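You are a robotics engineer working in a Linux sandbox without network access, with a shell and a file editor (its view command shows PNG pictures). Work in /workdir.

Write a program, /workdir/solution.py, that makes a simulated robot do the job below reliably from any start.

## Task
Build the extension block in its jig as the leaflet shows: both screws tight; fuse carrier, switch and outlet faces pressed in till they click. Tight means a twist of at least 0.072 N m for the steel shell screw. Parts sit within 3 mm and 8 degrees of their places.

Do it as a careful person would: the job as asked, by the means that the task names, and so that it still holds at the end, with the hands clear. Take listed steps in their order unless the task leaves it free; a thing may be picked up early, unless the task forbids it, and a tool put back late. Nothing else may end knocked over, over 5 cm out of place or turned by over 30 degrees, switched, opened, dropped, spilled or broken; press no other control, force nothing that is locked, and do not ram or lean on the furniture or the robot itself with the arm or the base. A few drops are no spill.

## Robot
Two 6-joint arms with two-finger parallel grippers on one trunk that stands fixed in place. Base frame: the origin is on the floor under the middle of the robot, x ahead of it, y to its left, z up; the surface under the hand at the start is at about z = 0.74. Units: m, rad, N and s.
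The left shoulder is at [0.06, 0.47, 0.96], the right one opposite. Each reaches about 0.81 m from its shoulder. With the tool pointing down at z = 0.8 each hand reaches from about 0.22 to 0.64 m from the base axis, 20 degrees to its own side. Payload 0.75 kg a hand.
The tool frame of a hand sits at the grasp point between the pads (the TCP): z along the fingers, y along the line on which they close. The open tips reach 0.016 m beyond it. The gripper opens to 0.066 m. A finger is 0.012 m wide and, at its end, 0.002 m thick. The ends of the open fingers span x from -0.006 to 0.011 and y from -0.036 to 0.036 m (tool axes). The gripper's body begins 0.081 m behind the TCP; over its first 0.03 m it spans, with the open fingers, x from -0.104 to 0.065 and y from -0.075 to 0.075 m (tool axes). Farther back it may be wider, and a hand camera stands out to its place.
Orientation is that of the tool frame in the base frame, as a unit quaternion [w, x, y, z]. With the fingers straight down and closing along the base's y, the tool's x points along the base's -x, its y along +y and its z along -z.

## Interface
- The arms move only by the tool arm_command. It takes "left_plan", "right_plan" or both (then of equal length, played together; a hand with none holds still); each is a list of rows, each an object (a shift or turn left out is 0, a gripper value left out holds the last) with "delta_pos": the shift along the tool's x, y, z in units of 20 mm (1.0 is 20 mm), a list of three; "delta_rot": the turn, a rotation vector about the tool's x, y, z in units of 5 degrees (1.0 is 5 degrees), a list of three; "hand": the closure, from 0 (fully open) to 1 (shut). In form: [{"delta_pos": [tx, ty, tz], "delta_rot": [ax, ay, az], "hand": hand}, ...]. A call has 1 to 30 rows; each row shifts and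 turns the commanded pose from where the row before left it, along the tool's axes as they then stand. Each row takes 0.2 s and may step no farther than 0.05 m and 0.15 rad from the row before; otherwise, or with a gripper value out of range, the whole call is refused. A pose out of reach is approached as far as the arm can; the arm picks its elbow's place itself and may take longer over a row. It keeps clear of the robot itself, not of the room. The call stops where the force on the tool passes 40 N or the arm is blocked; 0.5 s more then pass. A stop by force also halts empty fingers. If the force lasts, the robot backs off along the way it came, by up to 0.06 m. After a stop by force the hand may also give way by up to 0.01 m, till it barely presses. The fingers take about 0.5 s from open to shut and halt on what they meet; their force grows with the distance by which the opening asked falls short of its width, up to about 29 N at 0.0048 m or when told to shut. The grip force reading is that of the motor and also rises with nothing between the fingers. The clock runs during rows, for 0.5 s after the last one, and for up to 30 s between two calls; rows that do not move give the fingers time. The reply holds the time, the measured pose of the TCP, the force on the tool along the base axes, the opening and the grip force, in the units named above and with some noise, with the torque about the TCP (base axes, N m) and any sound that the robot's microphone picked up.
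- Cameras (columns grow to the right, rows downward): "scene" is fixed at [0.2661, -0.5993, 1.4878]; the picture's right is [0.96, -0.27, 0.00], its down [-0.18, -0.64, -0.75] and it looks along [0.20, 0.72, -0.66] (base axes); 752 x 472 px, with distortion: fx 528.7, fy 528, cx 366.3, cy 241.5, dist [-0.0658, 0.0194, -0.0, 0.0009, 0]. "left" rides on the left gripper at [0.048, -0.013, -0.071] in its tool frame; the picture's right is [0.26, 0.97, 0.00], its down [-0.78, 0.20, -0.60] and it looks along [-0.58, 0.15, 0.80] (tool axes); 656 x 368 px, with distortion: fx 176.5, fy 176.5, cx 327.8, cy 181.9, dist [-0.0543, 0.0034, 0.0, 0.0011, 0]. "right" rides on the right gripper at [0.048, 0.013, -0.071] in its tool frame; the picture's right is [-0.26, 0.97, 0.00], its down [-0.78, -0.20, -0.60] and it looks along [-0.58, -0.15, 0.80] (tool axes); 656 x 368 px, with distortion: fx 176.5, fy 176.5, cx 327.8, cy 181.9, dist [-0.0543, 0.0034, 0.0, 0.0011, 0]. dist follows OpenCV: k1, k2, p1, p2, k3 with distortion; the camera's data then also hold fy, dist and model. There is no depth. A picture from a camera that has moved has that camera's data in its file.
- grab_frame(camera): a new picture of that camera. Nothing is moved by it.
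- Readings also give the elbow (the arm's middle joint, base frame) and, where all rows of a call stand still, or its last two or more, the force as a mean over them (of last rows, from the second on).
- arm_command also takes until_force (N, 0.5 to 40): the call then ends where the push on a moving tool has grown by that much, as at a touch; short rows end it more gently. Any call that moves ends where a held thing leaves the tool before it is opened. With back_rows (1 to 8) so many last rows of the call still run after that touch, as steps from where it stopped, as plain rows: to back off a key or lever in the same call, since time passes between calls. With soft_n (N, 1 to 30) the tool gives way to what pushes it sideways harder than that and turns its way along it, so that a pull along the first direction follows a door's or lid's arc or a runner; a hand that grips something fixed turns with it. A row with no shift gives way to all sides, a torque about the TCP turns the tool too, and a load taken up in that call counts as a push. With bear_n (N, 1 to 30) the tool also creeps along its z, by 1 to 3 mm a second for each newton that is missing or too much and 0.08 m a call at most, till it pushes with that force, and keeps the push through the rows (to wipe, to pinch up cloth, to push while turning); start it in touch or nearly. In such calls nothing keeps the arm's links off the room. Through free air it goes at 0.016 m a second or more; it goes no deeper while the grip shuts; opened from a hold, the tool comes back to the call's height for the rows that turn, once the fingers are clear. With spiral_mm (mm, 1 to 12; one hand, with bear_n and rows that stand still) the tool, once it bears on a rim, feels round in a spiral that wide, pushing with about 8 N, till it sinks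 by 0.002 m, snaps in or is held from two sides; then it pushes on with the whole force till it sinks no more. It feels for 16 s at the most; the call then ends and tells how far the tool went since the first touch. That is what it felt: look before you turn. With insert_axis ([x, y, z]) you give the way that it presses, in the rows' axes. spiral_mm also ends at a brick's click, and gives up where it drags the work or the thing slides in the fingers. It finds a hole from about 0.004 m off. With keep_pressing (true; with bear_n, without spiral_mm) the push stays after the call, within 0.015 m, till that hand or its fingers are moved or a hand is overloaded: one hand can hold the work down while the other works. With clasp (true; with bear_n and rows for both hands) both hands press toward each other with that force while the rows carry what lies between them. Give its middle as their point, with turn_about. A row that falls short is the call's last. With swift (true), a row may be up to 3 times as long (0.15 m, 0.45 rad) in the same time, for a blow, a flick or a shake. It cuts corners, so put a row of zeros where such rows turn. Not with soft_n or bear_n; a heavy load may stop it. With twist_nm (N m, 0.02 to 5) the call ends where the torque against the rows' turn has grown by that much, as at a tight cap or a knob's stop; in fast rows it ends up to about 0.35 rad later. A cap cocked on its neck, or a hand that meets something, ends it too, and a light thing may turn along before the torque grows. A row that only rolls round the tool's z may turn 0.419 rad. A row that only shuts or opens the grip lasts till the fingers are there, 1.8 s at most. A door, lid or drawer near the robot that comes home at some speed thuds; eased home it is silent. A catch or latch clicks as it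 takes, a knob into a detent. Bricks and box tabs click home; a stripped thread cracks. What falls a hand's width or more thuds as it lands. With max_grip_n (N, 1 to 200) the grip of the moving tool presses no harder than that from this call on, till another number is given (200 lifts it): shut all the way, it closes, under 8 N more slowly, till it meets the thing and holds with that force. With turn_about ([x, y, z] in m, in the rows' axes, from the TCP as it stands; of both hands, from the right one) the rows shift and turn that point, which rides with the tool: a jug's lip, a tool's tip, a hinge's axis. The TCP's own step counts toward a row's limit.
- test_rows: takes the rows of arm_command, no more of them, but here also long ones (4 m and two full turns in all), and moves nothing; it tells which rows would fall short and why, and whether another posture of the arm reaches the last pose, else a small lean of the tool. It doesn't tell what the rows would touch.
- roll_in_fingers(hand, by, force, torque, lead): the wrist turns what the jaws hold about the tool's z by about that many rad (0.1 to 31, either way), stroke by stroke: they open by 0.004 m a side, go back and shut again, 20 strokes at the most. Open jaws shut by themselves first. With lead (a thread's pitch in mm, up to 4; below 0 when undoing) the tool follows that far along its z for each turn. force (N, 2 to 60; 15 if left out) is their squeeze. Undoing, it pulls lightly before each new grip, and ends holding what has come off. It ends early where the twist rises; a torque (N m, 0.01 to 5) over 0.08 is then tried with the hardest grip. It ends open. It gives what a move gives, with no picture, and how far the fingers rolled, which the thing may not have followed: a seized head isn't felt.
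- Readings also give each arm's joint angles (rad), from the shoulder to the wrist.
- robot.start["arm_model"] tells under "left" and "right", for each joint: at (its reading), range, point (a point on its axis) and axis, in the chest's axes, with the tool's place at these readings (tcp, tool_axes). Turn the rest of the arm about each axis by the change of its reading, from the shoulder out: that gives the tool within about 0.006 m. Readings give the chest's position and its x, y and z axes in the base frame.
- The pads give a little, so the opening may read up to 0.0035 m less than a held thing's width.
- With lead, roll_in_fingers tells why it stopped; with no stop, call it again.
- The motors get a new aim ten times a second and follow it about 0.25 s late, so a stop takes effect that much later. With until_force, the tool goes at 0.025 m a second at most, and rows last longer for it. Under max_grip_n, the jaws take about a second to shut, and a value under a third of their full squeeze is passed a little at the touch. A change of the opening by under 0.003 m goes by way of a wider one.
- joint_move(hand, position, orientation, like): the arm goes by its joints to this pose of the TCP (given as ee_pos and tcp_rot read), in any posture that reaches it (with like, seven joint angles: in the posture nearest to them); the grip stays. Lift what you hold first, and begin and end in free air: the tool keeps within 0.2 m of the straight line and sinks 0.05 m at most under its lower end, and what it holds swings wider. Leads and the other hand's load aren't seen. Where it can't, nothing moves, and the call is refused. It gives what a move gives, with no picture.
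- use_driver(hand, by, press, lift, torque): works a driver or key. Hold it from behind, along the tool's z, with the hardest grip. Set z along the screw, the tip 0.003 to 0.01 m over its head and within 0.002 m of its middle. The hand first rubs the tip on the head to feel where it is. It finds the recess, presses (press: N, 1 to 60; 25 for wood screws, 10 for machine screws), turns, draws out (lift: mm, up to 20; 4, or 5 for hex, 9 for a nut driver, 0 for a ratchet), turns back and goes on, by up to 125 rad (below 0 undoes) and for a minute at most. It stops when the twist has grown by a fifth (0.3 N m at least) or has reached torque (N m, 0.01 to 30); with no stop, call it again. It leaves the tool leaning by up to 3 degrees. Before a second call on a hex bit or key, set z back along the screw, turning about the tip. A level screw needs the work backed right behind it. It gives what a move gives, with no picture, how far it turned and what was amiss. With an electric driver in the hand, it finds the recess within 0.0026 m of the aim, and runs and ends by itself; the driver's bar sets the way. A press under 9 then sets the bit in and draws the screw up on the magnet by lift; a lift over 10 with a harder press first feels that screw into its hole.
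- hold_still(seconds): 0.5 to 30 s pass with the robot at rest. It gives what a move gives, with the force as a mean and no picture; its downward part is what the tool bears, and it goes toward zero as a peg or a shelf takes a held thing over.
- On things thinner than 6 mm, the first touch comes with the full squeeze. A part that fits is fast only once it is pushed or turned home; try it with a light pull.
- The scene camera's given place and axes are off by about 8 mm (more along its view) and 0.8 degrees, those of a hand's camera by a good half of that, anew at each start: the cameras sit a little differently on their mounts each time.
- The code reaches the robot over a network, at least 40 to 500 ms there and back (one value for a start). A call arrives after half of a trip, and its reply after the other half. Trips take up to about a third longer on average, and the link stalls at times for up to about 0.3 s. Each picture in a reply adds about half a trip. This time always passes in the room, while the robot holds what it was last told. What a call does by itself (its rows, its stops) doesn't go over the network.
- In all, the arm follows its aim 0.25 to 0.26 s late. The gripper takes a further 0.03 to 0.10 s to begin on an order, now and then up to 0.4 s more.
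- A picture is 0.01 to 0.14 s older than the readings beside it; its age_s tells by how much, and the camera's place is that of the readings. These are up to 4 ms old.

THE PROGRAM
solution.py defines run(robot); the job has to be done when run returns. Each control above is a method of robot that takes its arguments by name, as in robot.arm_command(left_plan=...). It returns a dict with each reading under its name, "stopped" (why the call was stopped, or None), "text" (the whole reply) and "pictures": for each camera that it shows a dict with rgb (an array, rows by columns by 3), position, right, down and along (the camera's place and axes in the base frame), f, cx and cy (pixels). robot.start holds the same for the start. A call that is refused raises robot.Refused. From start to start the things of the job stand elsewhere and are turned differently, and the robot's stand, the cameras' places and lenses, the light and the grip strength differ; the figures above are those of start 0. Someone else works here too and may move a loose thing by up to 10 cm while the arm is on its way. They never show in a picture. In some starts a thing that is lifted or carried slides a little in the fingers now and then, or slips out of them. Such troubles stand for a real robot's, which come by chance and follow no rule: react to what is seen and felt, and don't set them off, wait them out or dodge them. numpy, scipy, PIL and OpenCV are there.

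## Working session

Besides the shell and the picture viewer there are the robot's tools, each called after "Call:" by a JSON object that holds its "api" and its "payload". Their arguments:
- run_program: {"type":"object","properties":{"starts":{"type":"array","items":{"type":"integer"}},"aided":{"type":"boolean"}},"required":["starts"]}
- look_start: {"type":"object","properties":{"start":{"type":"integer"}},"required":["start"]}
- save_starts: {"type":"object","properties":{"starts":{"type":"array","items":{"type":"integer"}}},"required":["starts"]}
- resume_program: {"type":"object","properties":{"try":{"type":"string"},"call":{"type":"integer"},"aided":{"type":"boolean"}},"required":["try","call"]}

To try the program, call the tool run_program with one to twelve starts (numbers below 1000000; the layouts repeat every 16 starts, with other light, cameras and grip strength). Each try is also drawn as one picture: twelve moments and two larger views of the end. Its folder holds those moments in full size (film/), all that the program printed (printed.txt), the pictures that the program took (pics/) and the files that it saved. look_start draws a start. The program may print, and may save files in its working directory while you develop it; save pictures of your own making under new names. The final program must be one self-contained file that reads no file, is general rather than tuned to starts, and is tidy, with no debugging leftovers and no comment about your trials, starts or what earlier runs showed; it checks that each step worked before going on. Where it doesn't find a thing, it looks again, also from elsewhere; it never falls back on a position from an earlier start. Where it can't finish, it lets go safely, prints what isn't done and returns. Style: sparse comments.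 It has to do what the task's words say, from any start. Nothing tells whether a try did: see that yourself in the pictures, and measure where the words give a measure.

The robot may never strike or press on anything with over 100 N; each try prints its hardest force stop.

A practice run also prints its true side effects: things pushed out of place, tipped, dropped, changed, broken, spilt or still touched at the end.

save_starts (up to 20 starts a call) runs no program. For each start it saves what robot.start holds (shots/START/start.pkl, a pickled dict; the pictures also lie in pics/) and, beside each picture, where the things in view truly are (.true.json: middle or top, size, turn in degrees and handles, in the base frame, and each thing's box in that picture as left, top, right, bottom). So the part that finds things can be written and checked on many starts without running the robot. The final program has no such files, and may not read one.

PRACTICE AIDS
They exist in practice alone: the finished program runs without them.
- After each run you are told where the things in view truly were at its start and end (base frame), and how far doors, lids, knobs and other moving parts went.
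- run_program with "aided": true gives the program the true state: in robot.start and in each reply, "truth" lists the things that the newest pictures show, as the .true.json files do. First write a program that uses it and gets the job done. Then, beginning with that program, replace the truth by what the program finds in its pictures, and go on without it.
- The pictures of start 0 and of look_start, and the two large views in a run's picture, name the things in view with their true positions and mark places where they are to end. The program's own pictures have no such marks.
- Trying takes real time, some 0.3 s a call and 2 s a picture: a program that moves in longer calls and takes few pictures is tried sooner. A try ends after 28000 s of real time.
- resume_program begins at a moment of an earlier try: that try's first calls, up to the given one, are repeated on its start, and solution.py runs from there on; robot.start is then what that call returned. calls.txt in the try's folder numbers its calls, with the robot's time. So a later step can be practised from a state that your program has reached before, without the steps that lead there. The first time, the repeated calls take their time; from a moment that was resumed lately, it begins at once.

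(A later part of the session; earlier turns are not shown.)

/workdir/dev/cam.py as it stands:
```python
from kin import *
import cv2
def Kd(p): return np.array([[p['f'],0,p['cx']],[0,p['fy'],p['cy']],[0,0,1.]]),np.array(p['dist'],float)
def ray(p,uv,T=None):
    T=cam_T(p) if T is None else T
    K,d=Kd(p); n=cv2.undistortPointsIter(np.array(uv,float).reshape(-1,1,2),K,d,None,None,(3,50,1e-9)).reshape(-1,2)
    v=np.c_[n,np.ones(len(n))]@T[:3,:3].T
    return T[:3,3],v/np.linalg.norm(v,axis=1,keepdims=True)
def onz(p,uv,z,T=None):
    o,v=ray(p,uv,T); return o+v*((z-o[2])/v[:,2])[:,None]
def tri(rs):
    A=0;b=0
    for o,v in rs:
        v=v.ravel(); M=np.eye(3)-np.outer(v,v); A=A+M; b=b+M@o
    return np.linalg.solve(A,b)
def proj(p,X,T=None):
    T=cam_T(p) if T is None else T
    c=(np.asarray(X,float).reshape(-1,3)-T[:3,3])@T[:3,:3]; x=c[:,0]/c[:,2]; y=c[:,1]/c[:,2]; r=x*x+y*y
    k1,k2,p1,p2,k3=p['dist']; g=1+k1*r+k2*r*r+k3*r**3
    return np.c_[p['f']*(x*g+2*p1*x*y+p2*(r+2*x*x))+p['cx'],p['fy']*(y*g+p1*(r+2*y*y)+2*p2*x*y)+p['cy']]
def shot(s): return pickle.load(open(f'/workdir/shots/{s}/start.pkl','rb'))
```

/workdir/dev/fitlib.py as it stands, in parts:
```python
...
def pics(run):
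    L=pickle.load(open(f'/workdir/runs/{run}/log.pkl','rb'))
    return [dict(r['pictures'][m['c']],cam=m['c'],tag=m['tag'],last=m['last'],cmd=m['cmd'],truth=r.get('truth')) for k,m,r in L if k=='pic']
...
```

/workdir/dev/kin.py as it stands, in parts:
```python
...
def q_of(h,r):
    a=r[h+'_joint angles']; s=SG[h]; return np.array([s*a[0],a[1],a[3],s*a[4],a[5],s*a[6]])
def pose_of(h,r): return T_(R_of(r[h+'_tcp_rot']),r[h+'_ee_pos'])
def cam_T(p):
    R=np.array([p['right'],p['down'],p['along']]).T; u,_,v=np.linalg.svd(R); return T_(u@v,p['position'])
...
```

```bash
cd /workdir/dev; export OMP_NUM_THREADS=1; cat > k2.py <<'E'
from fitlib import *
D={}
for run in ['005_start13','005_start14','005_start2']:
    L=pickle.load(open(f'/workdir/runs/{run}/log.pkl','rb')); R=[]
    for k,m,r in L:
        if k!='move' or m['h']!='left': continue
        if r['stopped']: break
        h='left'; q=q_of(h,r); qc=ik(h,m['cmd'][h])
        if qc is None or q[2]<.6 or np.abs(qc-q).max()>.08: continue
        R.append((qc-q,fk(h,q,True)[1],np.r_[r[h+'_ft_force'],r[h+'_torque']],q))
    for name,lam in [('full',0),('damp',.03),('damp',.1),('damp',.3),('pos',None)]:
        A=[];y=[]
        for e,J,f,q in R:
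            P=np.linalg.pinv(J[:3].T) if lam is None else (np.linalg.inv(J@J.T+lam**2*np.eye(6))@J)[:3]
            A.append(np.c_[-P*e,P]); y.append(f[:3])
        A=np.vstack(A); y=np.concatenate(y); x=np.linalg.lstsq(A,y,rcond=1e-6)[0]; print(run,name,lam,x.round(1),(y-A@x).reshape(-1,3).std(0).round(2),y.reshape(-1,3).std(0).round(1))
for e,J,f,q in R[:60]: print((e*1e3).round(0),f.round(2),(q*1e3).round(0))
E
python3 k2.py
```

```text
005_start13 full 0 [ 32.6 157.9  52.1 -41.3 -98.8  14.    0.6  -1.7   0.1  -1.8  -0.1  -1. ] [3.58 2.77 1.73] [8.2 6.3 1.4]
005_start13 damp 0.03 [ 32.9 166.   59.5 -44.  -94.5  15.5   0.6  -1.8   0.2  -2.   -0.1  -1.1] [3.55 2.72 1.75] [8.2 6.3 1.4]
005_start13 damp 0.1 [ 39.5 209.5 121.8 -47.9 -55.6  18.6   0.9  -1.9   0.9  -2.9   0.   -1.5] [3.88 2.99 2.11] [8.2 6.3 1.4]
005_start13 damp 0.3 [ 81.1 322.4 686.5   1.  110.3  24.9   0.8  -1.2   5.3  -2.7   0.9  -1.1] [4.92 3.9  2.45] [8.2 6.3 1.4]
005_start13 pos None [ 85.6 142.2 445.1 106.3 362.3  -0.    0.4   0.3   0.4  -1.1   1.4  -0. ] [3.52 3.17 2.37] [8.2 6.3 1.4]
005_start14 full 0 [  27.2  167.2   55.5  -12.  -107.5  -13.5   -0.3   -2.    -0.    -0.    -0.3    0.2] [3.54 2.71 1.73] [8.2 6.5 1.6]
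005_start14 damp 0.03 [  27.8  174.3   66.8  -13.  -113.6  -13.5   -0.2   -2.1    0.    -0.1   -0.2    0.1] [3.53 2.68 1.75] [8.2 6.5 1.6]
005_start14 damp 0.1 [  33.1  217.1  146.4   -7.1 -127.9  -13.2    0.3   -2.5    0.6   -1.1   -0.1   -0.5] [3.99 2.97 2.15] [8.2 6.5 1.6]
005_start14 damp 0.3 [ 61.1 332.5 733.4   8.4 -12.1  -7.3   0.9  -2.    5.4  -2.3   0.8  -1.2] [5.28 4.03 2.58] [8.2 6.5 1.6]
005_start14 pos None [ 46.5 137.5 453.5 212.2 387.2  -0.   -0.4   0.6   0.1   1.3   2.2  -0. ] [3.39 2.83 2.51] [8.2 6.5 1.6]
005_start2 full 0 [  41.1  181.    56.1    3.4 -141.3  -27.6   -0.    -2.2    0.3   -0.1    0.2   -0.1] [4.19 3.02 2.29] [8.9 7.  1.7]
005_start2 damp 0.03 [  41.9  189.8   63.3    3.8 -142.8  -26.9    0.    -2.2    0.4   -0.3    0.3   -0.2] [4.27 3.06 2.34] [8.9 7.  1.7]
005_start2 damp 0.1 [  44.4  242.   117.6   -0.8 -119.8  -17.3    0.3   -2.7    1.    -1.1    0.2   -0.7] [4.95 3.5  2.78] [8.9 7.  1.7]
005_start2 damp 0.3 [ 66.1 365.  584.  -85.6  37.3   1.3   0.5  -2.4   6.5  -1.1   0.6  -0.7] [6.39 4.53 3.15] [8.9 7.  1.7]
005_start2 pos None [ 93.7 154.  446.3 232.8 461.3  -0.   -0.5   1.1   0.3   0.9   2.7  -0. ] [3.84 3.16 2.99] [8.9 7.  1.7]
[  3.  -0.   6.   8.  -1. -12.] [-14.5   11.1   -4.6   -0.14  -0.03  -0.09] [ -644.   733.   709.   442.  2190. -2676.]
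[ 1. -7. 20.  5. -3.  0.] [ 1.1  -1.3   1.8  -0.03 -0.02  0.07] [ -642.   740.   695.   445.  2192. -1117.]
[ 1. -7. 13.  3. -3.  5.] [ 3.8  -3.6   1.6   0.02  0.07  0.12] [-642.  740.  702.  447. 2192.  449.]
[ 11. -16.   9.   9.  -6.   2.] [ 8.4  -5.9  -0.2   0.02  0.02  0.09] [ -531.    24.  1922.  1686.   511. -1861.]
[  7. -13.   4.   2.  -1.   7.] [ 8.   -6.1  -0.5   0.02 -0.02  0.09] [ -527.    21.  1927.  1693.   506. -1866.]
[  7. -13.   2.   4.   2.  10.] [ 4.9  -3.8  -1.3  -0.07 -0.04 -0.02] [ -527.    21.  1929.  1691.   503. -1869.]
[  7. -11.   2.   4.  -1.  10.] [ 5.1  -3.1  -0.5  -0.03  0.04 -0.1 ] [ -527.    19.  1929.  1691.   506. -1869.]
[  5. -11.   1.  -1.   1.  10.] [ 5.6  -5.7   0.    0.04 -0.02  0.08] [ -525.    19.  1930.  1696.   504. -1869.]
[  5. -11.   1.  -1.  -5.  10.] [ 4.2  -3.1   0.5   0.    0.02 -0.01] [ -525.    19.  1930.  1696.   510. -1869.]
[  5. -11.   1.   7.  -3.   7.] [ 4.6  -3.4  -2.    0.   -0.09  0.09] [ -525.    19.  1930.  1688.   508. -1866.]
[ 5. -9.  1.  4. -1.  9.] [ 3.2  -3.4  -0.3  -0.03  0.02  0.15] [ -525.    17.  1930.  1691.   506. -1868.]
[ -4.  -3.  13.  -7. -15.   3.] [-10.1    7.8   -0.6   -0.03  -0.09   0.07] [-698.  569. 1290.    7. 1026. -705.]
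[ -2.  -4.  13.   4. -15.   0.] [-9.6   6.3   0.    0.03  0.08  0.07] [-698.  574. 1286.   -0. 1030. -698.]
[  0.  -4.  14.  -2. -16.   1.] [-9.3   7.7  -0.3  -0.1  -0.01  0.1 ] [-698.  578. 1281.   10. 1035. -695.]
[  2.  -0.  10.   2. -10.   1.] [-7.2   5.1   0.6   0.07  0.14  0.1 ] [-698.  578. 1281.   10. 1033. -691.]
[  4.  -1.   6.   4. -11.   3.] [-12.4    8.4   -1.1   -0.11  -0.02   0.09] [-698.  583. 1281.   12. 1038. -689.]
[ 4.  1.  4.  3. -4. -3.] [-7.5   5.    0.    0.01  0.14  0.1 ] [-696.  585. 1279.   17. 1035. -679.]
[ 5. -0.  1.  5. -7. -3.] [-10.7    8.1   -1.    -0.15  -0.01   0.08] [-695.  590. 1278.   19. 1042. -675.]
[  5.  -1.   6.   0. -10.   0.] [-10.4    8.    -1.1   -0.09   0.     0.06] [-693.  595. 1269.   28. 1049. -674.]
[ 3. -1.  4.  2. -6.  2.] [-11.     8.2   -1.2   -0.01   0.06   0.07] [-689.  599. 1267.   30. 1049. -672.]
[ 5.  2.  2. -2. -7.  6.] [-10.8    8.1   -1.    -0.13  -0.04   0.06] [-689.  600. 1265.   38. 1054. -672.]
[ 6.  4. -2.  2. -3.  3.] [-9.3   5.8   0.5   0.04  0.06  0.08] [-688.  602. 1265.   38. 1054. -665.]
[ 4.  1.  2.  6. -8.  3.] [-7.6   5.4  -0.3  -0.07  0.01  0.14] [-684.  609. 1257.   38. 1063. -661.]
[ 6.  3. -2.  3. -2.  7.] [-8.1   5.1   1.2   0.02  0.16  0.07] [-684.  611. 1257.   45. 1061. -661.]
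[ 4. -1.  2. -3. -6.  3.] [-7.9   5.3   1.2   0.    0.07  0.03] [-684.  611. 1257.   47. 1061. -661.]
[ 2. -5.  6.  3. -7. -6.] [-4.8   3.6   0.3   0.01  0.07  0.03] [-684.  611. 1257.   37. 1058. -656.]
[ 0. -9. 10.  3. -9. -5.] [ 0.5  -0.6   1.    0.15  0.08 -0.01] [-684.  611. 1257.   33. 1056. -661.]
[ -2. -13.  14.  -1. -11.  -9.] [ 2.5  -1.7   0.3   0.01  0.   -0.06] [-684.  611. 1257.   33. 1054. -661.]
[ -4. -17.  18.   2. -15.  -7.] [ 3.7  -3.2   0.3   0.15  0.07 -0.12] [-684.  611. 1257.   26. 1054. -667.]
[ -6. -21.  19.  -2.  -9.  -8.] [ 9.6  -6.6   0.2   0.05  0.14 -0.04] [-684.  611. 1260.   26. 1044. -670.]
[ -8. -25.  21.  -1. -13. -12.] [ 8.8  -5.7  -1.8  -0.05 -0.13 -0.09] [-684.  611. 1262.   21. 1044. -670.]
[ -8. -27.  22.   0. -11.  -7.] [10.7  -7.1  -1.6   0.1  -0.02 -0.08] [-686.  609. 1265.   16. 1038. -679.]
[ -7. -29.  22.  -4. -10.  -4.] [12.9  -8.7  -1.5   0.07  0.06 -0.03] [-689.  607. 1269.   16. 1033. -686.]
[ -7. -28.  21.   1. -12.  -5.] [12.6  -8.4  -1.5   0.06  0.08 -0.04] [-691.  602. 1274.    7. 1031. -689.]
[ -5. -27.  21.  -5. -13.   0.] [11.2  -9.2  -0.4   0.05  0.06 -0.07] [-695.  597. 1278.    9. 1028. -698.]
[ -7. -26.  18.   0. -14.  -4.] [11.2  -8.9  -1.5   0.11  0.05 -0.1 ] [-695.  592. 1285.   -0. 1025. -698.]
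[ -4. -28.  21.  -4. -16.  -1.] [ 8.5  -5.8  -2.    0.    0.01 -0.08] [-700.  590. 1286.   -0. 1023. -705.]
[ -4. -25.  16.   1.  -8.  -1.] [11.1  -8.9  -0.9   0.09  0.06 -0.03] [-702.  583. 1295.   -9. 1011. -709.]
[ -6. -25.  18.  -2. -10.  -5.] [11.3  -7.7  -0.9   0.   -0.05 -0.03] [-702.  579. 1297.  -10. 1009. -709.]
[ -5. -26.  19.  -7. -10.  -2.] [ 8.9  -7.4  -2.    0.02  0.04 -0.09] [-705.  576. 1300.   -9. 1005. -716.]
[ -3. -22.  15.  -3.  -6.   3.] [11.5  -8.8  -2.7   0.05  0.09  0.01] [-705.  576. 1300.   -9. 1005. -717.]
[ -1. -18.  11.   2.  -6.  -1.] [ 4.1  -3.8  -1.3  -0.01 -0.06  0.04] [-705.  576. 1300.  -10. 1009. -709.]
[  1. -14.   5.  -1.  -2.   3.] [ 3.2  -4.    0.2   0.01  0.12  0.02] [-705.  576. 1302.   -3. 1009. -709.]
[  3. -10.   3.   3.  -8.   5.] [-7.1   4.5  -1.6  -0.1  -0.05  0.1 ] [-705.  576. 1300.   -3. 1019. -707.]
[ 5. -6. -1.  4. -6.  0.] [-7.    5.2  -0.4  -0.06  0.09  0.11] [-705.  576. 1300.   -0. 1021. -698.]
[ 5. -2.  0. -1. -9.  2.] [-9.1   6.5  -0.9  -0.1  -0.04  0.09] [-703.  576. 1295.    9. 1028. -696.]
[ 6.  2. -4.  2. -3.  5.] [-4.4   2.3  -0.5   0.06  0.11  0.06] [-702.  576. 1295.   10. 1026. -695.]
[  4.   1.   2.  -5. -10.   3.] [-10.7    8.1   -1.1   -0.1   -0.04  -0.01] [-698.  581. 1285.   21. 1037. -689.]
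[ 6.  3.  0.  1. -6.  6.] [-8.3   5.4   1.7   0.04  0.11  0.12] [-698.  583. 1283.   19. 1037. -688.]
[ 6. -2.  5.  3. -9.  6.] [-10.6    8.2   -0.7   -0.12   0.     0.1 ] [-696.  592. 1274.   21. 1044. -684.]
[ 7.  2.  1. -2. -3.  8.] [-6.9   5.8   0.7   0.02  0.14  0.07] [-695.  592. 1274.   30. 1042. -682.]
[ 5.  1.  0.  2. -4.  5.] [-11.7    7.9   -0.3   -0.11  -0.02   0.08] [-691.  597. 1271.   30. 1047. -675.]
[ 5.  2.  0. -1. -4.  1.] [-9.3   7.8   0.3  -0.11  0.    0.1 ] [-689.  600. 1267.   37. 1051. -667.]
[ 4.  2. -2.  3. -0.  1.] [-11.3    7.6   -0.5   -0.07  -0.06   0.08] [-686.  604. 1265.   37. 1051. -663.]
[ 5.  3. -2.  8. -4. -8.] [-9.6   6.2  -0.9   0.05  0.15 -0.02] [-686.  630. 1237.   68. 1040. -661.]
[ 5.  3. -1.  6. -2. -8.] [-7.4   7.    1.5   0.06  0.16 -0.02] [-686.  630. 1236.   70. 1038. -661.]
[  1. -21.   0.   1.  -7.  -5.] [-4.    2.1  -4.5  -0.07 -0.11  0.05] [-686.  630. 1225.   59. 1061. -674.]
[  2. -29.  19.   2.  -6.  -9.] [ 11.6  -10.5   -1.8    0.15   0.1   -0.04] [-672.  623. 1241.    9. 1049. -682.]
[  0. -25.  14.   3.   1.   5.] [11.6  -8.7  -0.8  -0.08  0.02  0.04] [-672.  618. 1248.   75. 1087. -644.]
[ -3. -24.  -3.  -2.  -6.   2.] [ 2.7  -2.8  -3.9   0.06  0.12 -0.06] [-677.  616. 1239.   80. 1058. -702.]
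```

```bash
cd /workdir/dev; export OMP_NUM_THREADS=1; df -h /workdir | tail -1; cat > k3.py <<'E'
from fitlib import *
def tau(h,q):
    T,J,e,w=fk(h,q,True); Jw=J[3:]; pts=[SH[h],SH[h],e,w,w,w]
    ms=[(.5*(SH[h]+e),.8,2),(.5*(e+w),.7,3),(w+.02*T[:3,2],.4,5),(T[:3,3]-.11*T[:3,2]-.03*T[:3,0],.6,6)]
    return np.array([sum(np.cross(c-pts[j],[0,0,-9.81*m])@Jw[:,j] for c,m,n in ms if j<n) for j in range(6)])
XS={'left':[],'right':[]}
for run,h in [('005_start13','left'),('005_start14','left'),('005_start2','left'),('006_start2','left'),('006_start9','right'),('004_start9','left'),('004_start14','right')]:
    L=pickle.load(open(f'/workdir/runs/{run}/log.pkl','rb')); R=[]; pq=None
    for k,m,r in L:
        if k=='pic' and m['c']==h: XS[h].append(inv(pose_of(h,m['last']))@cam_T(r['pictures'][h]))
        if k!='move' or m['h']!=h: continue
        if r['stopped']: break
        q=q_of(h,r); qc=ik(h,m['cmd'][h])
        if qc is not None and pq is not None and q[2]>.6 and np.abs(qc-q).max()<.08: R.append(np.r_[qc-q,q-pq,tau(h,q)])
        pq=q
    R=np.array(R); print(run,h)
    for j in range(6):
        o=''
        for s in(1,-1):
            A=R[R[:,6+j]*s>.06]
            if len(A)>3:
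                c=np.polyfit(A[:,12+j],A[:,j]*1e3,1) if j in(1,2,3,4) else [0,np.mean(A[:,j])*1e3]
                o+='  dir%+d n=%2d mean %5.1f sd %.1f | slope %5.1f tau %.2f res %.1f'%(s,len(A),A[:,j].mean()*1e3,A[:,j].std()*1e3,c[0],A[:,12+j].mean(),(A[:,j]*1e3-np.polyval(c,A[:,12+j])).std())
        print('  ',j,o)
    X=np.array(XS[h][-20:]); print('   X',np.median(X[:,:3,3],0)*1e3,X[:,:3,3].std(0)*1e3,np.median([lg(x[:3,:3]) for x in X],0),np.std([lg(x[:3,:3]) for x in X],0))
E
python3 k3.py; cat /workdir/runs/006_start9/pics/*_right.json | head -c 1200
```

```text
/dev/vda        252G  1.9G   80G   3% /
005_start13 left
   0   dir+1 n=10 mean   1.9 sd 5.4 | slope   0.0 tau 0.00 res 5.4  dir-1 n= 9 mean  -4.6 sd 2.0 | slope   0.0 tau 0.00 res 2.0
   1   dir+1 n=10 mean   1.2 sd 3.3 | slope  -3.0 tau 8.88 res 2.8  dir-1 n=11 mean -18.6 sd 8.6 | slope  -4.6 tau 6.68 res 2.7
   2   dir+1 n=10 mean  11.3 sd 5.9 | slope  -3.6 tau 3.94 res 5.8  dir-1 n=10 mean  -4.0 sd 6.8 | slope  -4.0 tau 4.06 res 6.8
   3   dir+1 n=12 mean   6.6 sd 3.4 | slope  -8.4 tau -0.15 res 3.2  dir-1 n=12 mean   0.7 sd 3.0 | slope   1.2 tau 0.07 res 3.0
   4   dir+1 n=14 mean  -3.9 sd 6.0 | slope -10.4 tau 0.20 res 5.9  dir-1 n= 9 mean  -8.7 sd 5.0 | slope -20.2 tau 0.18 res 3.5
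   5   dir+1 n=15 mean   4.0 sd 4.7 | slope   0.0 tau 0.02 res 4.7  dir-1 n=14 mean  -7.9 sd 3.2 | slope   0.0 tau -0.00 res 3.2
   X [ 47.7447 -12.501  -71.3431] [0.6258 0.3264 0.2822] [-0.5443 -0.419   1.2647] [0.001  0.0018 0.0011]
005_start14 left
   0   dir+1 n=10 mean   2.1 sd 3.8 | slope   0.0 tau 0.00 res 3.8  dir-1 n= 9 mean  -3.9 sd 1.8 | slope   0.0 tau 0.00 res 1.8
   1   dir+1 n=10 mean  -0.2 sd 2.8 | slope  -4.3 tau 8.89 res 1.1  dir-1 n=11 mean -18.2 sd 7.2 | slope  -3.7 tau 6.68 res 3.0
   2   dir+1 n=10 mean  10.9 sd 4.6 | slope  -7.5 tau 3.94 res 4.3  dir-1 n=10 mean   1.4 sd 6.3 | slope  12.0 tau 4.07 res 6.1
   3   dir+1 n=12 mean   5.5 sd 5.8 | slope  -0.9 tau -0.15 res 5.8  dir-1 n=12 mean  -0.7 sd 2.6 | slope  -5.6 tau 0.07 res 2.5
   4   dir+1 n=13 mean  -4.9 sd 5.5 | slope -23.6 tau 0.19 res 5.1  dir-1 n= 9 mean  -5.5 sd 4.0 | slope -11.7 tau 0.18 res 3.4
   5   dir+1 n=15 mean   3.7 sd 3.4 | slope   0.0 tau 0.02 res 3.4  dir-1 n=14 mean  -4.8 sd 3.1 | slope   0.0 tau -0.01 res 3.1
   X [ 48.3528 -12.3994 -71.6128] [0.4018 0.5182 0.1588] [-0.544  -0.4198  1.2653] [0.0013 0.0015 0.0012]
005_start2 left
   0   dir+1 n=10 mean   2.1 sd 5.8 | slope   0.0 tau 0.00 res 5.8  dir-1 n= 9 mean  -3.6 sd 2.2 | slope   0.0 tau 0.00 res 2.2
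   1   dir+1 n=10 mean  -2.6 sd 5.1 | slope  -6.8 tau 8.90 res 2.9  dir-1 n=11 mean -17.7 sd 6.7 | slope  -3.7 tau 6.68 res 1.8
   2   dir+1 n=10 mean  13.9 sd 7.4 | slope   4.6 tau 3.95 res 7.3  dir-1 n=10 mean   4.9 sd 9.6 | slope  45.3 tau 4.07 res 7.1
   3   dir+1 n=12 mean   0.8 sd 4.0 | slope  -8.8 tau -0.15 res 3.9  dir-1 n=12 mean  -3.5 sd 4.5 | slope  -6.4 tau 0.07 res 4.3
   4   dir+1 n=14 mean  -6.5 sd 6.8 | slope -34.2 tau 0.20 res 6.1  dir-1 n= 9 mean  -7.1 sd 5.7 | slope -10.6 tau 0.18 res 5.4
   5   dir+1 n=15 mean   4.4 sd 5.7 | slope   0.0 tau 0.02 res 5.7  dir-1 n=15 mean  -5.4 sd 3.9 | slope   0.0 tau -0.01 res 3.9
   X [ 48.3504 -12.4257 -71.3901] [0.4809 0.3465 0.1813] [-0.544  -0.4187  1.2637] [0.0012 0.0012 0.0009]
006_start2 left
   0   dir+1 n=11 mean   7.6 sd 2.1 | slope   0.0 tau 0.00 res 2.1
   1   dir+1 n= 7 mean   3.7 sd 7.8 | slope  -8.0 tau 8.59 res 2.5  dir-1 n= 7 mean -21.4 sd 5.3 | slope  -1.7 tau 6.99 res 3.5
   2   dir+1 n= 8 mean  30.0 sd 8.9 | slope  18.9 tau 3.69 res 4.5  dir-1 n= 7 mean  12.4 sd 9.8 | slope  16.3 tau 3.62 res 5.9
   3   dir+1 n= 9 mean   6.7 sd 8.6 | slope -10.0 tau -0.15 res 8.1  dir-1 n= 9 mean -15.9 sd 12.7 | slope -33.6 tau 0.14 res 10.5
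   4   dir+1 n=10 mean -18.3 sd 5.9 | slope -17.9 tau 0.01 res 4.4  dir-1 n= 7 mean -30.1 sd 13.6 | slope -67.1 tau 0.25 res 5.5
   5   dir+1 n=15 mean  19.1 sd 19.0 | slope   0.0 tau -0.00 res 19.0  dir-1 n= 6 mean -15.9 sd 11.5 | slope   0.0 tau 0.00 res 11.5
   X [ 48.2523 -12.331  -71.402 ] [0.3946 0.4545 0.2082] [-0.5439 -0.4184  1.2638] [0.0013 0.001  0.0013]
006_start9 right
   0   dir+1 n= 9 mean   3.9 sd 2.5 | slope   0.0 tau 0.00 res 2.5  dir-1 n= 7 mean  -1.8 sd 1.5 | slope   0.0 tau 0.00 res 1.5
   1   dir+1 n=10 mean  -1.5 sd 7.0 | slope  -4.7 tau 9.07 res 5.0  dir-1 n= 9 mean -27.3 sd 6.3 | slope -10.1 tau 9.07 res 3.3
   2   dir+1 n= 9 mean  15.0 sd 8.8 | slope -40.9 tau 4.17 res 8.5  dir-1 n= 9 mean   7.0 sd 14.1 | slope  29.8 tau 4.15 res 13.6
   3   dir+1 n= 9 mean   1.1 sd 3.2 | slope  -7.4 tau 0.01 res 2.9  dir-1 n=10 mean  -5.2 sd 4.2 | slope  21.2 tau 0.25 res 3.8
   4   dir+1 n=11 mean  -6.3 sd 8.9 | slope  10.4 tau 0.23 res 8.8  dir-1 n= 8 mean -10.1 sd 3.9 | slope -10.2 tau 0.28 res 3.8
   5   dir+1 n=11 mean   9.9 sd 4.9 | slope   0.0 tau 0.01 res 4.9  dir-1 n=11 mean  -5.7 sd 3.8 | slope   0.0 tau 0.00 res 3.8
   X [ 47.7683  12.8178 -71.7694] [0.2484 0.3077 0.1803] [-0.4484 -0.5823  1.7602] [0.0017 0.0014 0.0009]
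004_start9 left
   0   dir+1 n= 6 mean   8.3 sd 10.0 | slope   0.0 tau 0.00 res 10.0  dir-1 n= 9 mean   0.4 sd 1.9 | slope   0.0 tau 0.00 res 1.9
   1   dir+1 n= 6 mean   0.1 sd 5.4 | slope  -9.5 tau 9.52 res 4.5  dir-1 n= 5 mean -21.5 sd 8.7 | slope  -5.5 tau 7.87 res 1.9
   2   dir+1 n= 6 mean  12.1 sd 7.7 | slope -16.2 tau 3.83 res 6.3  dir-1 n= 6 mean  -7.2 sd 6.3 | slope  21.6 tau 4.11 res 3.3
   3 
   4   dir+1 n= 7 mean   0.5 sd 5.8 | slope   3.8 tau 0.21 res 5.8  dir-1 n= 8 mean -12.8 sd 9.6 | slope  -6.2 tau 0.36 res 9.5
   5   dir+1 n= 7 mean   6.2 sd 5.7 | slope   0.0 tau 0.01 res 5.7  dir-1 n=10 mean  -7.7 sd 10.0 | slope   0.0 tau 0.00 res 10.0
   X [ 49.047  -13.6344 -69.972 ] [0.3711 0.6807 0.5566] [-0.5436 -0.4179  1.2649] [0.0012 0.0009 0.0007]
004_start14 right
   0 
   1   dir+1 n= 4 mean  -0.3 sd 5.3 | slope  -5.7 tau 9.53 res 1.6
   2 
   3 
   4   dir+1 n= 4 mean  -4.4 sd 5.5 | slope   1.0 tau 0.51 res 5.5  dir-1 n= 4 mean -19.7 sd 6.3 | slope -51.3 tau 0.50 res 2.0
   5   dir-1 n= 5 mean  -5.5 sd 29.8 | slope   0.0 tau 0.02 res 29.8
   X [ 47.9015  12.7917 -71.7263] [0.3108 0.2501 0.1932] [-0.4486 -0.5838  1.7601] [0.002  0.0016 0.0013]
{"position": [0.2772, -0.1265, 1.1277], "right": [0.252, 0.9676, -0.0172], "down": [0.7843, -0.1938, 0.5893], "along": [0.5668, -0.1621, -0.8078], "f": 176.5, "cx": 327.8, "cy": 181.9, "fy": 176.5, "dist": [-0.0543, 0.0034, 0.0, 0.0011, 0], "model": "radial", "age_s": 0.038}{"position": [0.4291, -0.0875, 1.0114], "right": [-0.9652, 0.2234, 0.1358], "down": [0.2461, 0.6007, 0.7606], "along": [0.0884, 0.7676, -0.6348], "f": 176.5, "cx": 327.8, "cy": 181.9, "fy": 176.5, "dist": [-0.0543, 0.0034, 0.0, 0.0011, 0], "model": "radial", "age_s": 0.022}{"position": [0.3795, -0.0299, 1.0182], "right": [0.6382, 0.62, 0.4564], "down":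 [0.3691, -0.7666, 0.5254], "along": [0.6756, -0.1669, -0.7182], "f": 176.5, "cx": 327.8, "cy": 181.9, "fy": 176.5, "dist": [-0.0543, 0.0034, 0.0, 0.0011, 0], "model": "radial", "age_s": 0.052}{"position": [0.3766, -0.0485, 0.9849], "right": [0.2278, 0.9347, 0.2729], "down": [0.4566, -0.35, 0.8179], "along": [0.8599, -0.0617, -0.5066], "f": 176.5, "cx": 327.8, "cy": 181.9, "fy": 176.5, "dist": [-0.0543, 0.0034, 0.0, 0.0011, 0], "model": "radial", "age_s": 0.04}{"position": [0.3558, 0.0083, 0.9643], "right": [0.2591, 0.9124, 0.3167], "down": [0.5972, -0.409, 0.6899]
```

```bash
cd /workdir/dev; export OMP_NUM_THREADS=1; cat > k4.py <<'E'
from fitlib import *
L=pickle.load(open(f'/workdir/runs/006_start2/log.pkl','rb')); h='left'; pq=None;n=0;t0=0
for k,m,r in L:
    if k!='move' or m['h']!=h: t0=r.get('time',t0); continue
    q=q_of(h,r); qc=ik(h,m['cmd'][h]); P=pose_of(h,r); C=m['cmd'][h]
    if pq is not None and qc is not None: print('%2d %.1f'%(len(m['Ts']),r['time']-t0-.2*len(m['Ts'])),'e',((qc-q)*1e3).round(0).astype(int),'dq',((q-pq)*1e3).round(0).astype(int),'dp',((C-P)[:3,3]*1e3).round(1),'dr',(lg(C[:3,:3]@P[:3,:3].T)*1e3).round(0).astype(int),'q3 %.2f'%q[2],r['text'][:0])
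    pq=q; n+=1; t0=r['time']
    if n>36: break
print(r['text'])
E
python3 k4.py
```

```text
 9 0.7 e [-4  6 14  0 -2 -6] dq [ -414   236    39   616    -9 -1587] dp [-3.6  2.7 -5.8] dr [13  7  0] q3 1.48 
 2 0.6 e [ -4   6  15   2  -6 -13] dq [  0  28   7   9 -36 -19] dp [-3.7  3.1 -6.4] dr [9 4 1] q3 1.48 
 1 0.8 e [ -4 -22   5  -9   7   6] dq [ 0  0  2  0 27  7] dp [-2.2 -1.8  7.8] dr [-10   2  -1] q3 1.48 
 8 0.7 e [  6 -19  11  -3  -4  11] dq [  14 -213  411  370 -603  389] dp [0.7 2.2 5. ] dr [-4  0 -1] q3 1.90 
 2 0.6 e [ 3  7 11  0 -6  0] dq [  3  12   9  61 -30 -64] dp [-2.1  4.  -6.2] dr [10 11 -3] q3 1.90 
 1 0.8 e [  3 -15   2  -1   5  -3] dq [  0 -16   0 -63  21  78] dp [1.3 0.3 6.1] dr [-9 -5  8] q3 1.90 
12 0.6 e [  10  -15   13 -168   -5  170] dq [  198   -83   154 -1645  -546  2512] dp [2.2 2.9 4.3] dr [-10  -7   5] q3 2.06 
 2 0.8 e [   9   18   18 -853   -5  852] dq [   1   10    3 -388  -20  394] dp [  0.1   6.3 -10.1] dr [ 2  1 12] q3 2.06 
 1 1.3 e [   7   -4   12 -298  -24  303] dq [   2  -21   -2  518   39 -527] dp [3.  1.1 1.8] dr [-16 -17   2] q3 2.06 
 8 0.6 e [ 10  14   4 -27  -8  46] dq [ 183   89 -204 -382  628 1227] dp [ 3.1  2.1 -6.1] dr [-9 -8 -4] q3 1.85 
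 2 0.6 e [ 10  11  12 -32 -16  44] dq [  0  39   0 -42 -26  65] dp [ 2.3  3.7 -7.2] dr [-3 -7  5] q3 1.85 
 1 0.9 e [ 10 -14   5 -22  -8  30] dq [  0 -11  -1  37  26 -49] dp [5.2 0.9 5.7] dr [-18 -21   3] q3 1.85 
 8 0.8 e [  6   7   8  -2 -17  21] dq [   4  197 -437  344  611  410] dp [ 2.4  2.6 -5.9] dr [-6 -9 -2] q3 1.42 
 2 0.6 e [  6   1  20  -9 -29  25] dq [  0  33  -3   3 -28  19] dp [ 1.5  2.2 -6.2] dr [-12 -11   4] q3 1.41 
 1 0.7 e [  6 -18  11  -5 -13  12] dq [  0  -8   0   0  24 -10] dp [3.4 0.8 4.5] dr [-15 -18   4] q3 1.41 
22 0.7 e [ -5 -13  34  22 -47 -26] dq [  -37   227  -597   976  -443 -3004] dp [-0.1 -4.2 -0.4] dr [-14 -26  -7] q3 0.82 
 2 0.6 e [ -4 -11  53  17 -46 -24] dq [ -1  15   0  23 -43 -26] dp [-3.7 -0.3 -8. ] dr [-4 -6 -8] q3 0.82 
 1 0.8 e [ -4 -30  39  13 -42 -12] dq [  0   2  -5 -14  38  12] dp [ 0.4 -3.   8.3] dr [-16 -26 -12] q3 0.81 
 4 0.6 e [  9 -37  43  -8 -44  15] dq [  62  -58  125 -356 -187  665] dp [ 3.5  2.9 12.8] dr [-19 -31  -5] q3 0.94 
 2 0.6 e [  9 -18  35   7 -36   4] dq [  0  -1  26  -9 -54   7] dp [2.8 4.6 2.7] dr [ -6 -22   0] q3 0.96 
 1 0.8 e [  7 -37  22   5 -37  -1] dq [ 2  1 -5 -4 47  9] dp [ 7.4  1.6 19.6] dr [-24 -44   5] q3 0.96 
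 4 0.6 e [  7  -3  16 -17 -29  28] dq [  77    6  -73 -408  114  722] dp [ 3.4  2.2 -1.8] dr [ -8 -17  -3] q3 0.89 
 2 0.6 e [  7  -7  39 -17 -40  27] dq [  0  21  -4 -14 -32  23] dp [ 1.2  4.5 -6.6] dr [ -4 -12   3] q3 0.88 
 1 0.8 e [  7 -25  27 -17 -30  22] dq [  0   1  -7  14  33 -17] dp [3.9 2.1 9.1] dr [-16 -26   1] q3 0.87 
15 0.6 e [ -5 -25  32  17 -20 -23] dq [ -313  -249   508   901   304 -2426] dp [-1.6  0.3  5.1] dr [ -9 -21  -5] q3 1.38 
 2 0.6 e [ -5  -1  29  17 -24 -22] dq [  0   0  16  15 -38 -27] dp [-3.6  1.9 -7.2] dr [ 3 -6 -6] q3 1.40 
 1 0.8 e [ -5 -21  16   5 -15  -7] dq [ 0 -4  0 -3 33 11] dp [-0.6 -2.8  6.3] dr [-15 -14 -10] q3 1.40 
 7 0.6 e [  6 -16  25  30 -30 -26] dq [  62 -169  304  -42 -538  822] dp [1.1 2.5 2.8] dr [-13 -19  -4] q3 1.70 
 2 0.6 e [  6  11  23  30 -28 -31] dq [  0   4  15  49 -49 -49] dp [ -1.4   4.5 -10. ] dr [2 1 1] q3 1.72 
 1 0.8 e [  6 -16  10  30 -27 -33] dq [  0  -4   0 -49  46  56] dp [ 5.3 -1.1  7.1] dr [-25 -27   6] q3 1.72 
 8 0.6 e [ 10 -18  25 -35 -24  47] dq [ 155   -9    7 -953  -63 1763] dp [1.9 3.5 4. ] dr [-12 -18  -1] q3 1.72 
 2 0.6 e [  7   8  25 -33 -28  44] dq [  3   4  13 -49 -45  57] dp [-1.7  5.6 -9.6] dr [ 4  1 -1] q3 1.74 
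 1 0.7 e [  7 -18  11 -28 -22  33] dq [  0  -4   1  42  43 -43] dp [4.8 0.7 8. ] dr [-19 -28   4] q3 1.74 
 8 0.7 e [  9   8   3 -11 -14  26] dq [  88  121 -274 -127  529  909] dp [ 3.8  2.5 -4.7] dr [-6 -9 -2] q3 1.46 
 2 0.6 e [  9   7  18 -10 -22  24] dq [  0  26  -1 -16 -35  31] dp [ 0.7  4.6 -8.4] dr [ 0 -4  4] q3 1.46 
 1 0.7 e [  9 -18   6  -9 -14  17] dq [  0   0  -2  14  35 -22] dp [6.1 1.1 7.6] dr [-17 -26   4] q3 1.46 
time: 60.1
left_ee_pos: [0.4468, 0.1436, 0.8104]
left_tcp_rot: [0.124, 0.794, 0.558, -0.204]
left_ft_force: [-0.8, 0.5, -4.5]
left_torque: [-0.06, -0.11, -0.02]
left_gripper_width: 0.0661
left_grip_force: 0.0
left_joint angles: [0.518, 0.693, 0.0, 1.461, 0.574, 1.014, -1.716]
left_elbow: [0.2649, 0.3534, 1.1536]
right_ee_pos: [0.2481, -0.4498, 1.0783]
right_tcp_rot: [-0.001, -0.001, 1.0, 0.011]
right_ft_force: [0.4, -0.4, -0.7]
right_torque: [-0.03, 0.03, -0.03]
right_gripper_width: 0.0662
right_grip_force: 0.0
right_joint angles: [0.086, -0.562, 0.0, 2.025, 0.021, 1.679, 0.086]
right_elbow: [-0.0496, -0.4803, 1.2454]
left joints allow a turn about the tool's z of: [1.222, -4.712]
chest position: [0.0, 0.0001, 0.9599]
chest axes: [[1.0, 0.0, 0.0], [0.0, 1.0, 0.0], [0.0, 0.0, 1.0]]
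```

```bash
cd /workdir/dev; export OMP_NUM_THREADS=1; cat > k5.py <<'E'
from fitlib import *
from scipy.optimize import least_squares
def tau(h,q):
    T,J,e,w=fk(h,q,True); Jw=J[3:]; pts=[SH[h],SH[h],e,w,w,w]
    ms=[(.5*(SH[h]+e),.8,2),(.5*(e+w),.7,3),(w+.02*T[:3,2],.4,5),(T[:3,3]-.11*T[:3,2]-.03*T[:3,0],.6,6)]
    return np.array([sum(np.cross(c-pts[j],[0,0,-9.81*m])@Jw[:,j] for c,m,n in ms if j<n) for j in range(6)])
R=[]
for run,h in [('005_start13','left'),('005_start14','left'),('005_start2','left'),('006_start2','left'),('006_start9','left'),('006_start0','left')]:
    L=pickle.load(open(f'/workdir/runs/{run}/log.pkl','rb')); pq=None
    for k,m,r in L:
        if k!='move' or m['h']!=h: continue
        if r['stopped']: break
        q=q_of(h,r); qc=ik(h,m['cmd'][h])
        if qc is not None and pq is not None and q[2]>.7 and np.abs(qc-q).max()<.08 and np.abs(q-pq).max()>.05: R.append((qc-q,np.sign(q-pq),np.abs(q-pq)>.02,tau(h,q),fk(h,q,True)[1],q,len(m['Ts'])))
        pq=q
E,S,W,TA,J,Q,N=[np.array(x) for x in zip(*R)]; print(len(E))
def pred(x,mode):
    Wt=np.diag([1,1,1]+[np.exp(x[0])]*3); A=np.transpose(J,(0,2,1))@Wt@J
    if mode=='rest': b=np.linalg.solve(A,((Q-x[2:8])*x[1]*1e-4)[...,None])[...,0]
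    elif mode=='none': b=0
    return b+S*(x[8:14]+x[14:20]*np.abs(TA))*1e-3+TA*x[20:26]*1e-3
for mode in('none','rest'):
    x0=np.r_[-3,1,0,0,1,0,1.5,0,np.zeros(18)]
    r=least_squares(lambda x:np.r_[((E-pred(x,mode))*1e3)[W],(x-x0)*np.r_[.01,.01,[.1]*6,[.01]*6,[.3]*6,[.03]*6]],x0,loss='soft_l1',f_scale=3); x=r.x
    d=(E-pred(x,mode))*1e3; print(mode,'sd',[round(d[W[:,j],j].std(),1) for j in range(6)],'mad',[round(np.median(np.abs(d[W[:,j],j]))*1.48,1) for j in range(6)]); print(x[:2],x[2:8],'\n half',x[8:14],'\n load',x[14:20],'\n sag',x[20:26])
E
python3 k5.py
```

```text
177
none sd [np.float64(3.6), np.float64(4.5), np.float64(8.5), np.float64(11.6), np.float64(9.0), np.float64(11.7)] mad [np.float64(2.3), np.float64(3.6), np.float64(6.9), np.float64(7.4), np.float64(8.1), np.float64(6.9)]
[-3.  1.] [0.  0.  1.  0.  1.5 0. ] 
 half [ 4.7159 -4.7856  9.1031  4.0754  3.0869  8.6162] 
 load [  0.       2.0962  -0.5994  -3.842   -6.7072 -34.9502] 
 sag [ -0.      -1.5415   1.8457 -11.3671 -24.5025 -14.7512]
rest sd [np.float64(3.6), np.float64(3.9), np.float64(7.6), np.float64(9.2), np.float64(8.4), np.float64(9.6)] mad [np.float64(2.4), np.float64(3.4), np.float64(6.1), np.float64(7.1), np.float64(6.5), np.float64(6.3)]
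[-3.6612  0.0194] [  2.342  -47.9894 -36.8861   5.0811  19.2541   0.3384] 
 half [ 4.5973 -3.1817  9.6891  3.5601  2.2531  7.204 ] 
 load [ -0.       1.9958  -0.4576  -3.4134   1.486  -12.3297] 
 sag [-0.     -1.19    0.1613 -3.3041  0.0684 -4.7624]
```

```bash
cd /workdir/dev; export OMP_NUM_THREADS=1; cat > k6.py <<'E'
from fitlib import *
for run in('005_start13','005_start2'):
  P=[p for p in pics(run) if p['cam']=='left']; d=pickle.load(open(f'/workdir/runs/{run}/log.pkl','rb'))[0][2]
  P=[dict(d['pictures']['left'],last=d,tag='start')]+P
  for p in P[:14]:
    X=inv(pose_of('left',p['last']))@cam_T(p); q=q_of('left',p['last']); print(p['tag'],(X[:3,3]*1e3).round(1),(lg(X[:3,:3])*1e3).round(1),'fk-pose',((fk('left',q)-pose_of('left',p['last']))[:3,3]*1e3).round(1),(q/(2*np.pi/4096)).round(1))
XS={h:np.array([inv(pose_of(h,shot(s)))@cam_T(shot(s)['pictures'][h]) for s in range(16)]) for h in SH}
for h,X in XS.items(): print(h,X[:,:3,3].mean(0)*1e3,X[:,:3,3].std(0)*1e3,np.mean([lg(x[:3,:3]) for x in X],0),np.std([lg(x[:3,:3]) for x in X],0))
E
python3 k6.py
```

```text
start [ 47.1 -12.4 -71.3] [-543.4 -418.7 1263.7] fk-pose [ 0.6 -0.4 -0.1] [-571.1   91.3  869.    -0.  1101.1 -569.1]
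fing [ 47.1 -12.8 -70.6] [-545.3 -417.7 1264.7] fk-pose [ 0.3 -0.6 -0.2] [ -341.6    15.6  1256.2  1100.4   327.9 -1213.2]
fing [ 47.1 -12.5 -70.7] [-544.6 -420.2 1264.7] fk-pose [ 0.5 -0.7  0.1] [ -340.3    15.   1256.2  1100.4   325.3 -1213.2]
fing [ 47.4 -12.4 -70.5] [-544.4 -419.4 1264.5] fk-pose [ 0.2 -0.6 -0.1] [ -340.3    13.7  1257.5  1095.8   324.  -1208.6]
fing [ 47.4 -12.3 -70.6] [-542.2 -422.1 1263.9] fk-pose [ 0.4  0.3 -0.1] [ -339.     13.7  1257.5  1099.1   326.6 -1213.2]
fing [ 47.4 -12.6 -70.3] [-543.5 -418.5 1264.4] fk-pose [ 0.7 -0.1 -0.4] [ -339.     13.7  1257.5  1088.    323.3 -1202.8]
fing [ 47.3 -12.6 -70.7] [-543.9 -419.5 1265.2] fk-pose [ 0.2 -0.2  0.3] [ -339.     12.4  1257.5  1093.2   325.3 -1207.3]
cal [ 47.5 -12.3 -71. ] [-544.6 -419.8 1263.6] fk-pose [ 0.3 -0.  -0.6] [-479.1  496.1  555.4  112.8  894.4 -357.2]
cal [ 48.1 -11.7 -71.2] [-543.3 -417.3 1265.5] fk-pose [ 0.4 -0.5  0.2] [-565.2  382.   968.1  193.6  477.8  395.7]
cal [ 46.9 -12.5 -72. ] [-543.8 -424.8 1261.4] fk-pose [ 0.3 -0.7  0.4] [-532.6  319.4  964.8   38.5  618.7 -426.3]
cal [ 47.8 -12.5 -71.4] [-544.4 -418.4 1264.6] fk-pose [ 0.4  0.2 -0.1] [-311.6  487.   659.7 -110.2  820.1  348.1]
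cal [ 47.2 -12.1 -70.9] [-544.5 -420.7 1265.6] fk-pose [ 0.5  0.2 -0.1] [-391.1  302.5  947.9  202.7  529.3 -221. ]
cal [ 47.8 -12.  -70.9] [-545.4 -418.3 1263.8] fk-pose [0.8 0.1 0.1] [-535.9  303.8  925.   157.1  498.1  144.7]
cal [ 47.4 -12.6 -71. ] [-542.9 -418.3 1263.1] fk-pose [ 0.1 -0.8 -0.2] [-331.2  390.5  896.4 -314.2  540.4  601.7]
start [ 48.  -12.1 -71.4] [-543.2 -420.2 1263.9] fk-pose [ 0.4 -0.4 -0.5] [-473.3  134.3  955.7   -0.   973.9 -472. ]
fing [ 47.6 -12.5 -71.1] [-545.  -416.3 1263.6] fk-pose [ 0.3 -0.4 -0.3] [ -343.6    13.7  1256.2  1103.7   329.9 -1216.4]
fing [ 47.8 -12.5 -70.8] [-544.7 -418.  1262.4] fk-pose [ 0.4 -0.7 -0.6] [ -343.6    13.7  1257.5  1102.4   327.9 -1218.4]
fing [ 47.5 -12.2 -70.9] [-544.7 -417.8 1263. ] fk-pose [ 0.3 -0.6  0.2] [ -343.6    12.4  1257.5  1102.4   329.9 -1218.4]
fing [ 47.7 -12.4 -70.7] [-545.2 -418.3 1262.5] fk-pose [ 0.6  0.3 -0.2] [ -342.2    12.4  1258.2  1105.6   328.6 -1218.4]
fing [ 47.4 -11.9 -71. ] [-541.6 -418.5 1263.6] fk-pose [ 0.6  0.2 -0.2] [ -342.2    12.4  1258.2  1105.6   332.5 -1218.4]
fing [ 47.6 -12.  -71.1] [-542.8 -416.8 1264.1] fk-pose [ 0.6  0.3 -0.3] [ -342.2    12.4  1258.2  1100.4   331.2 -1216.4]
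cal [ 48.  -11.9 -71.4] [-543.3 -419.2 1264.4] fk-pose [-0.1  0.6 -1.4] [-477.8  500.7  547.6  117.3  897.7 -355.3]
cal [ 48.8 -12.6 -71.3] [-544.8 -417.8 1263.1] fk-pose [ 0.2 -0.7 -0.1] [-564.5  382.   968.1  196.9  473.3  393.7]
cal [ 48.3 -12.2 -71.5] [-543.9 -419.  1264.6] fk-pose [-0.2 -0.3 -0.5] [-532.6  320.7  967.4   43.   616.7 -427.6]
cal [ 48.7 -12.5 -71.4] [-542.8 -420.2 1264.7] fk-pose [ 0.2  0.4 -0.4] [-311.6  492.8  644.1 -105.6  830.5  343.6]
cal [ 48.2 -12.  -71.2] [-544.7 -421.1 1262.4] fk-pose [ 0.7 -0.2  0. ] [-390.5  299.2  949.8  206.   525.4 -221.6]
cal [ 48.4 -12.2 -71.4] [-545.1 -420.1 1263.6] fk-pose [ 0.1 -0.5 -0. ] [-537.2  302.5  914.6  154.5  505.2  149.3]
cal [ 48.9 -12.4 -71.1] [-542.9 -420.1 1263. ] fk-pose [ 0.4  0.3 -0.2] [-328.6  392.4  887.2 -305.7  547.6  597.1]
left [ 47.952  -12.5353 -71.1859] [0.7723 0.5846 0.7234] [-0.5439 -0.419   1.2638] [0.0012 0.0012 0.001 ]
right [ 48.148   12.7472 -71.7152] [0.2675 0.2723 0.2408] [-0.4485 -0.5827  1.7597] [0.0012 0.0014 0.0014]
```

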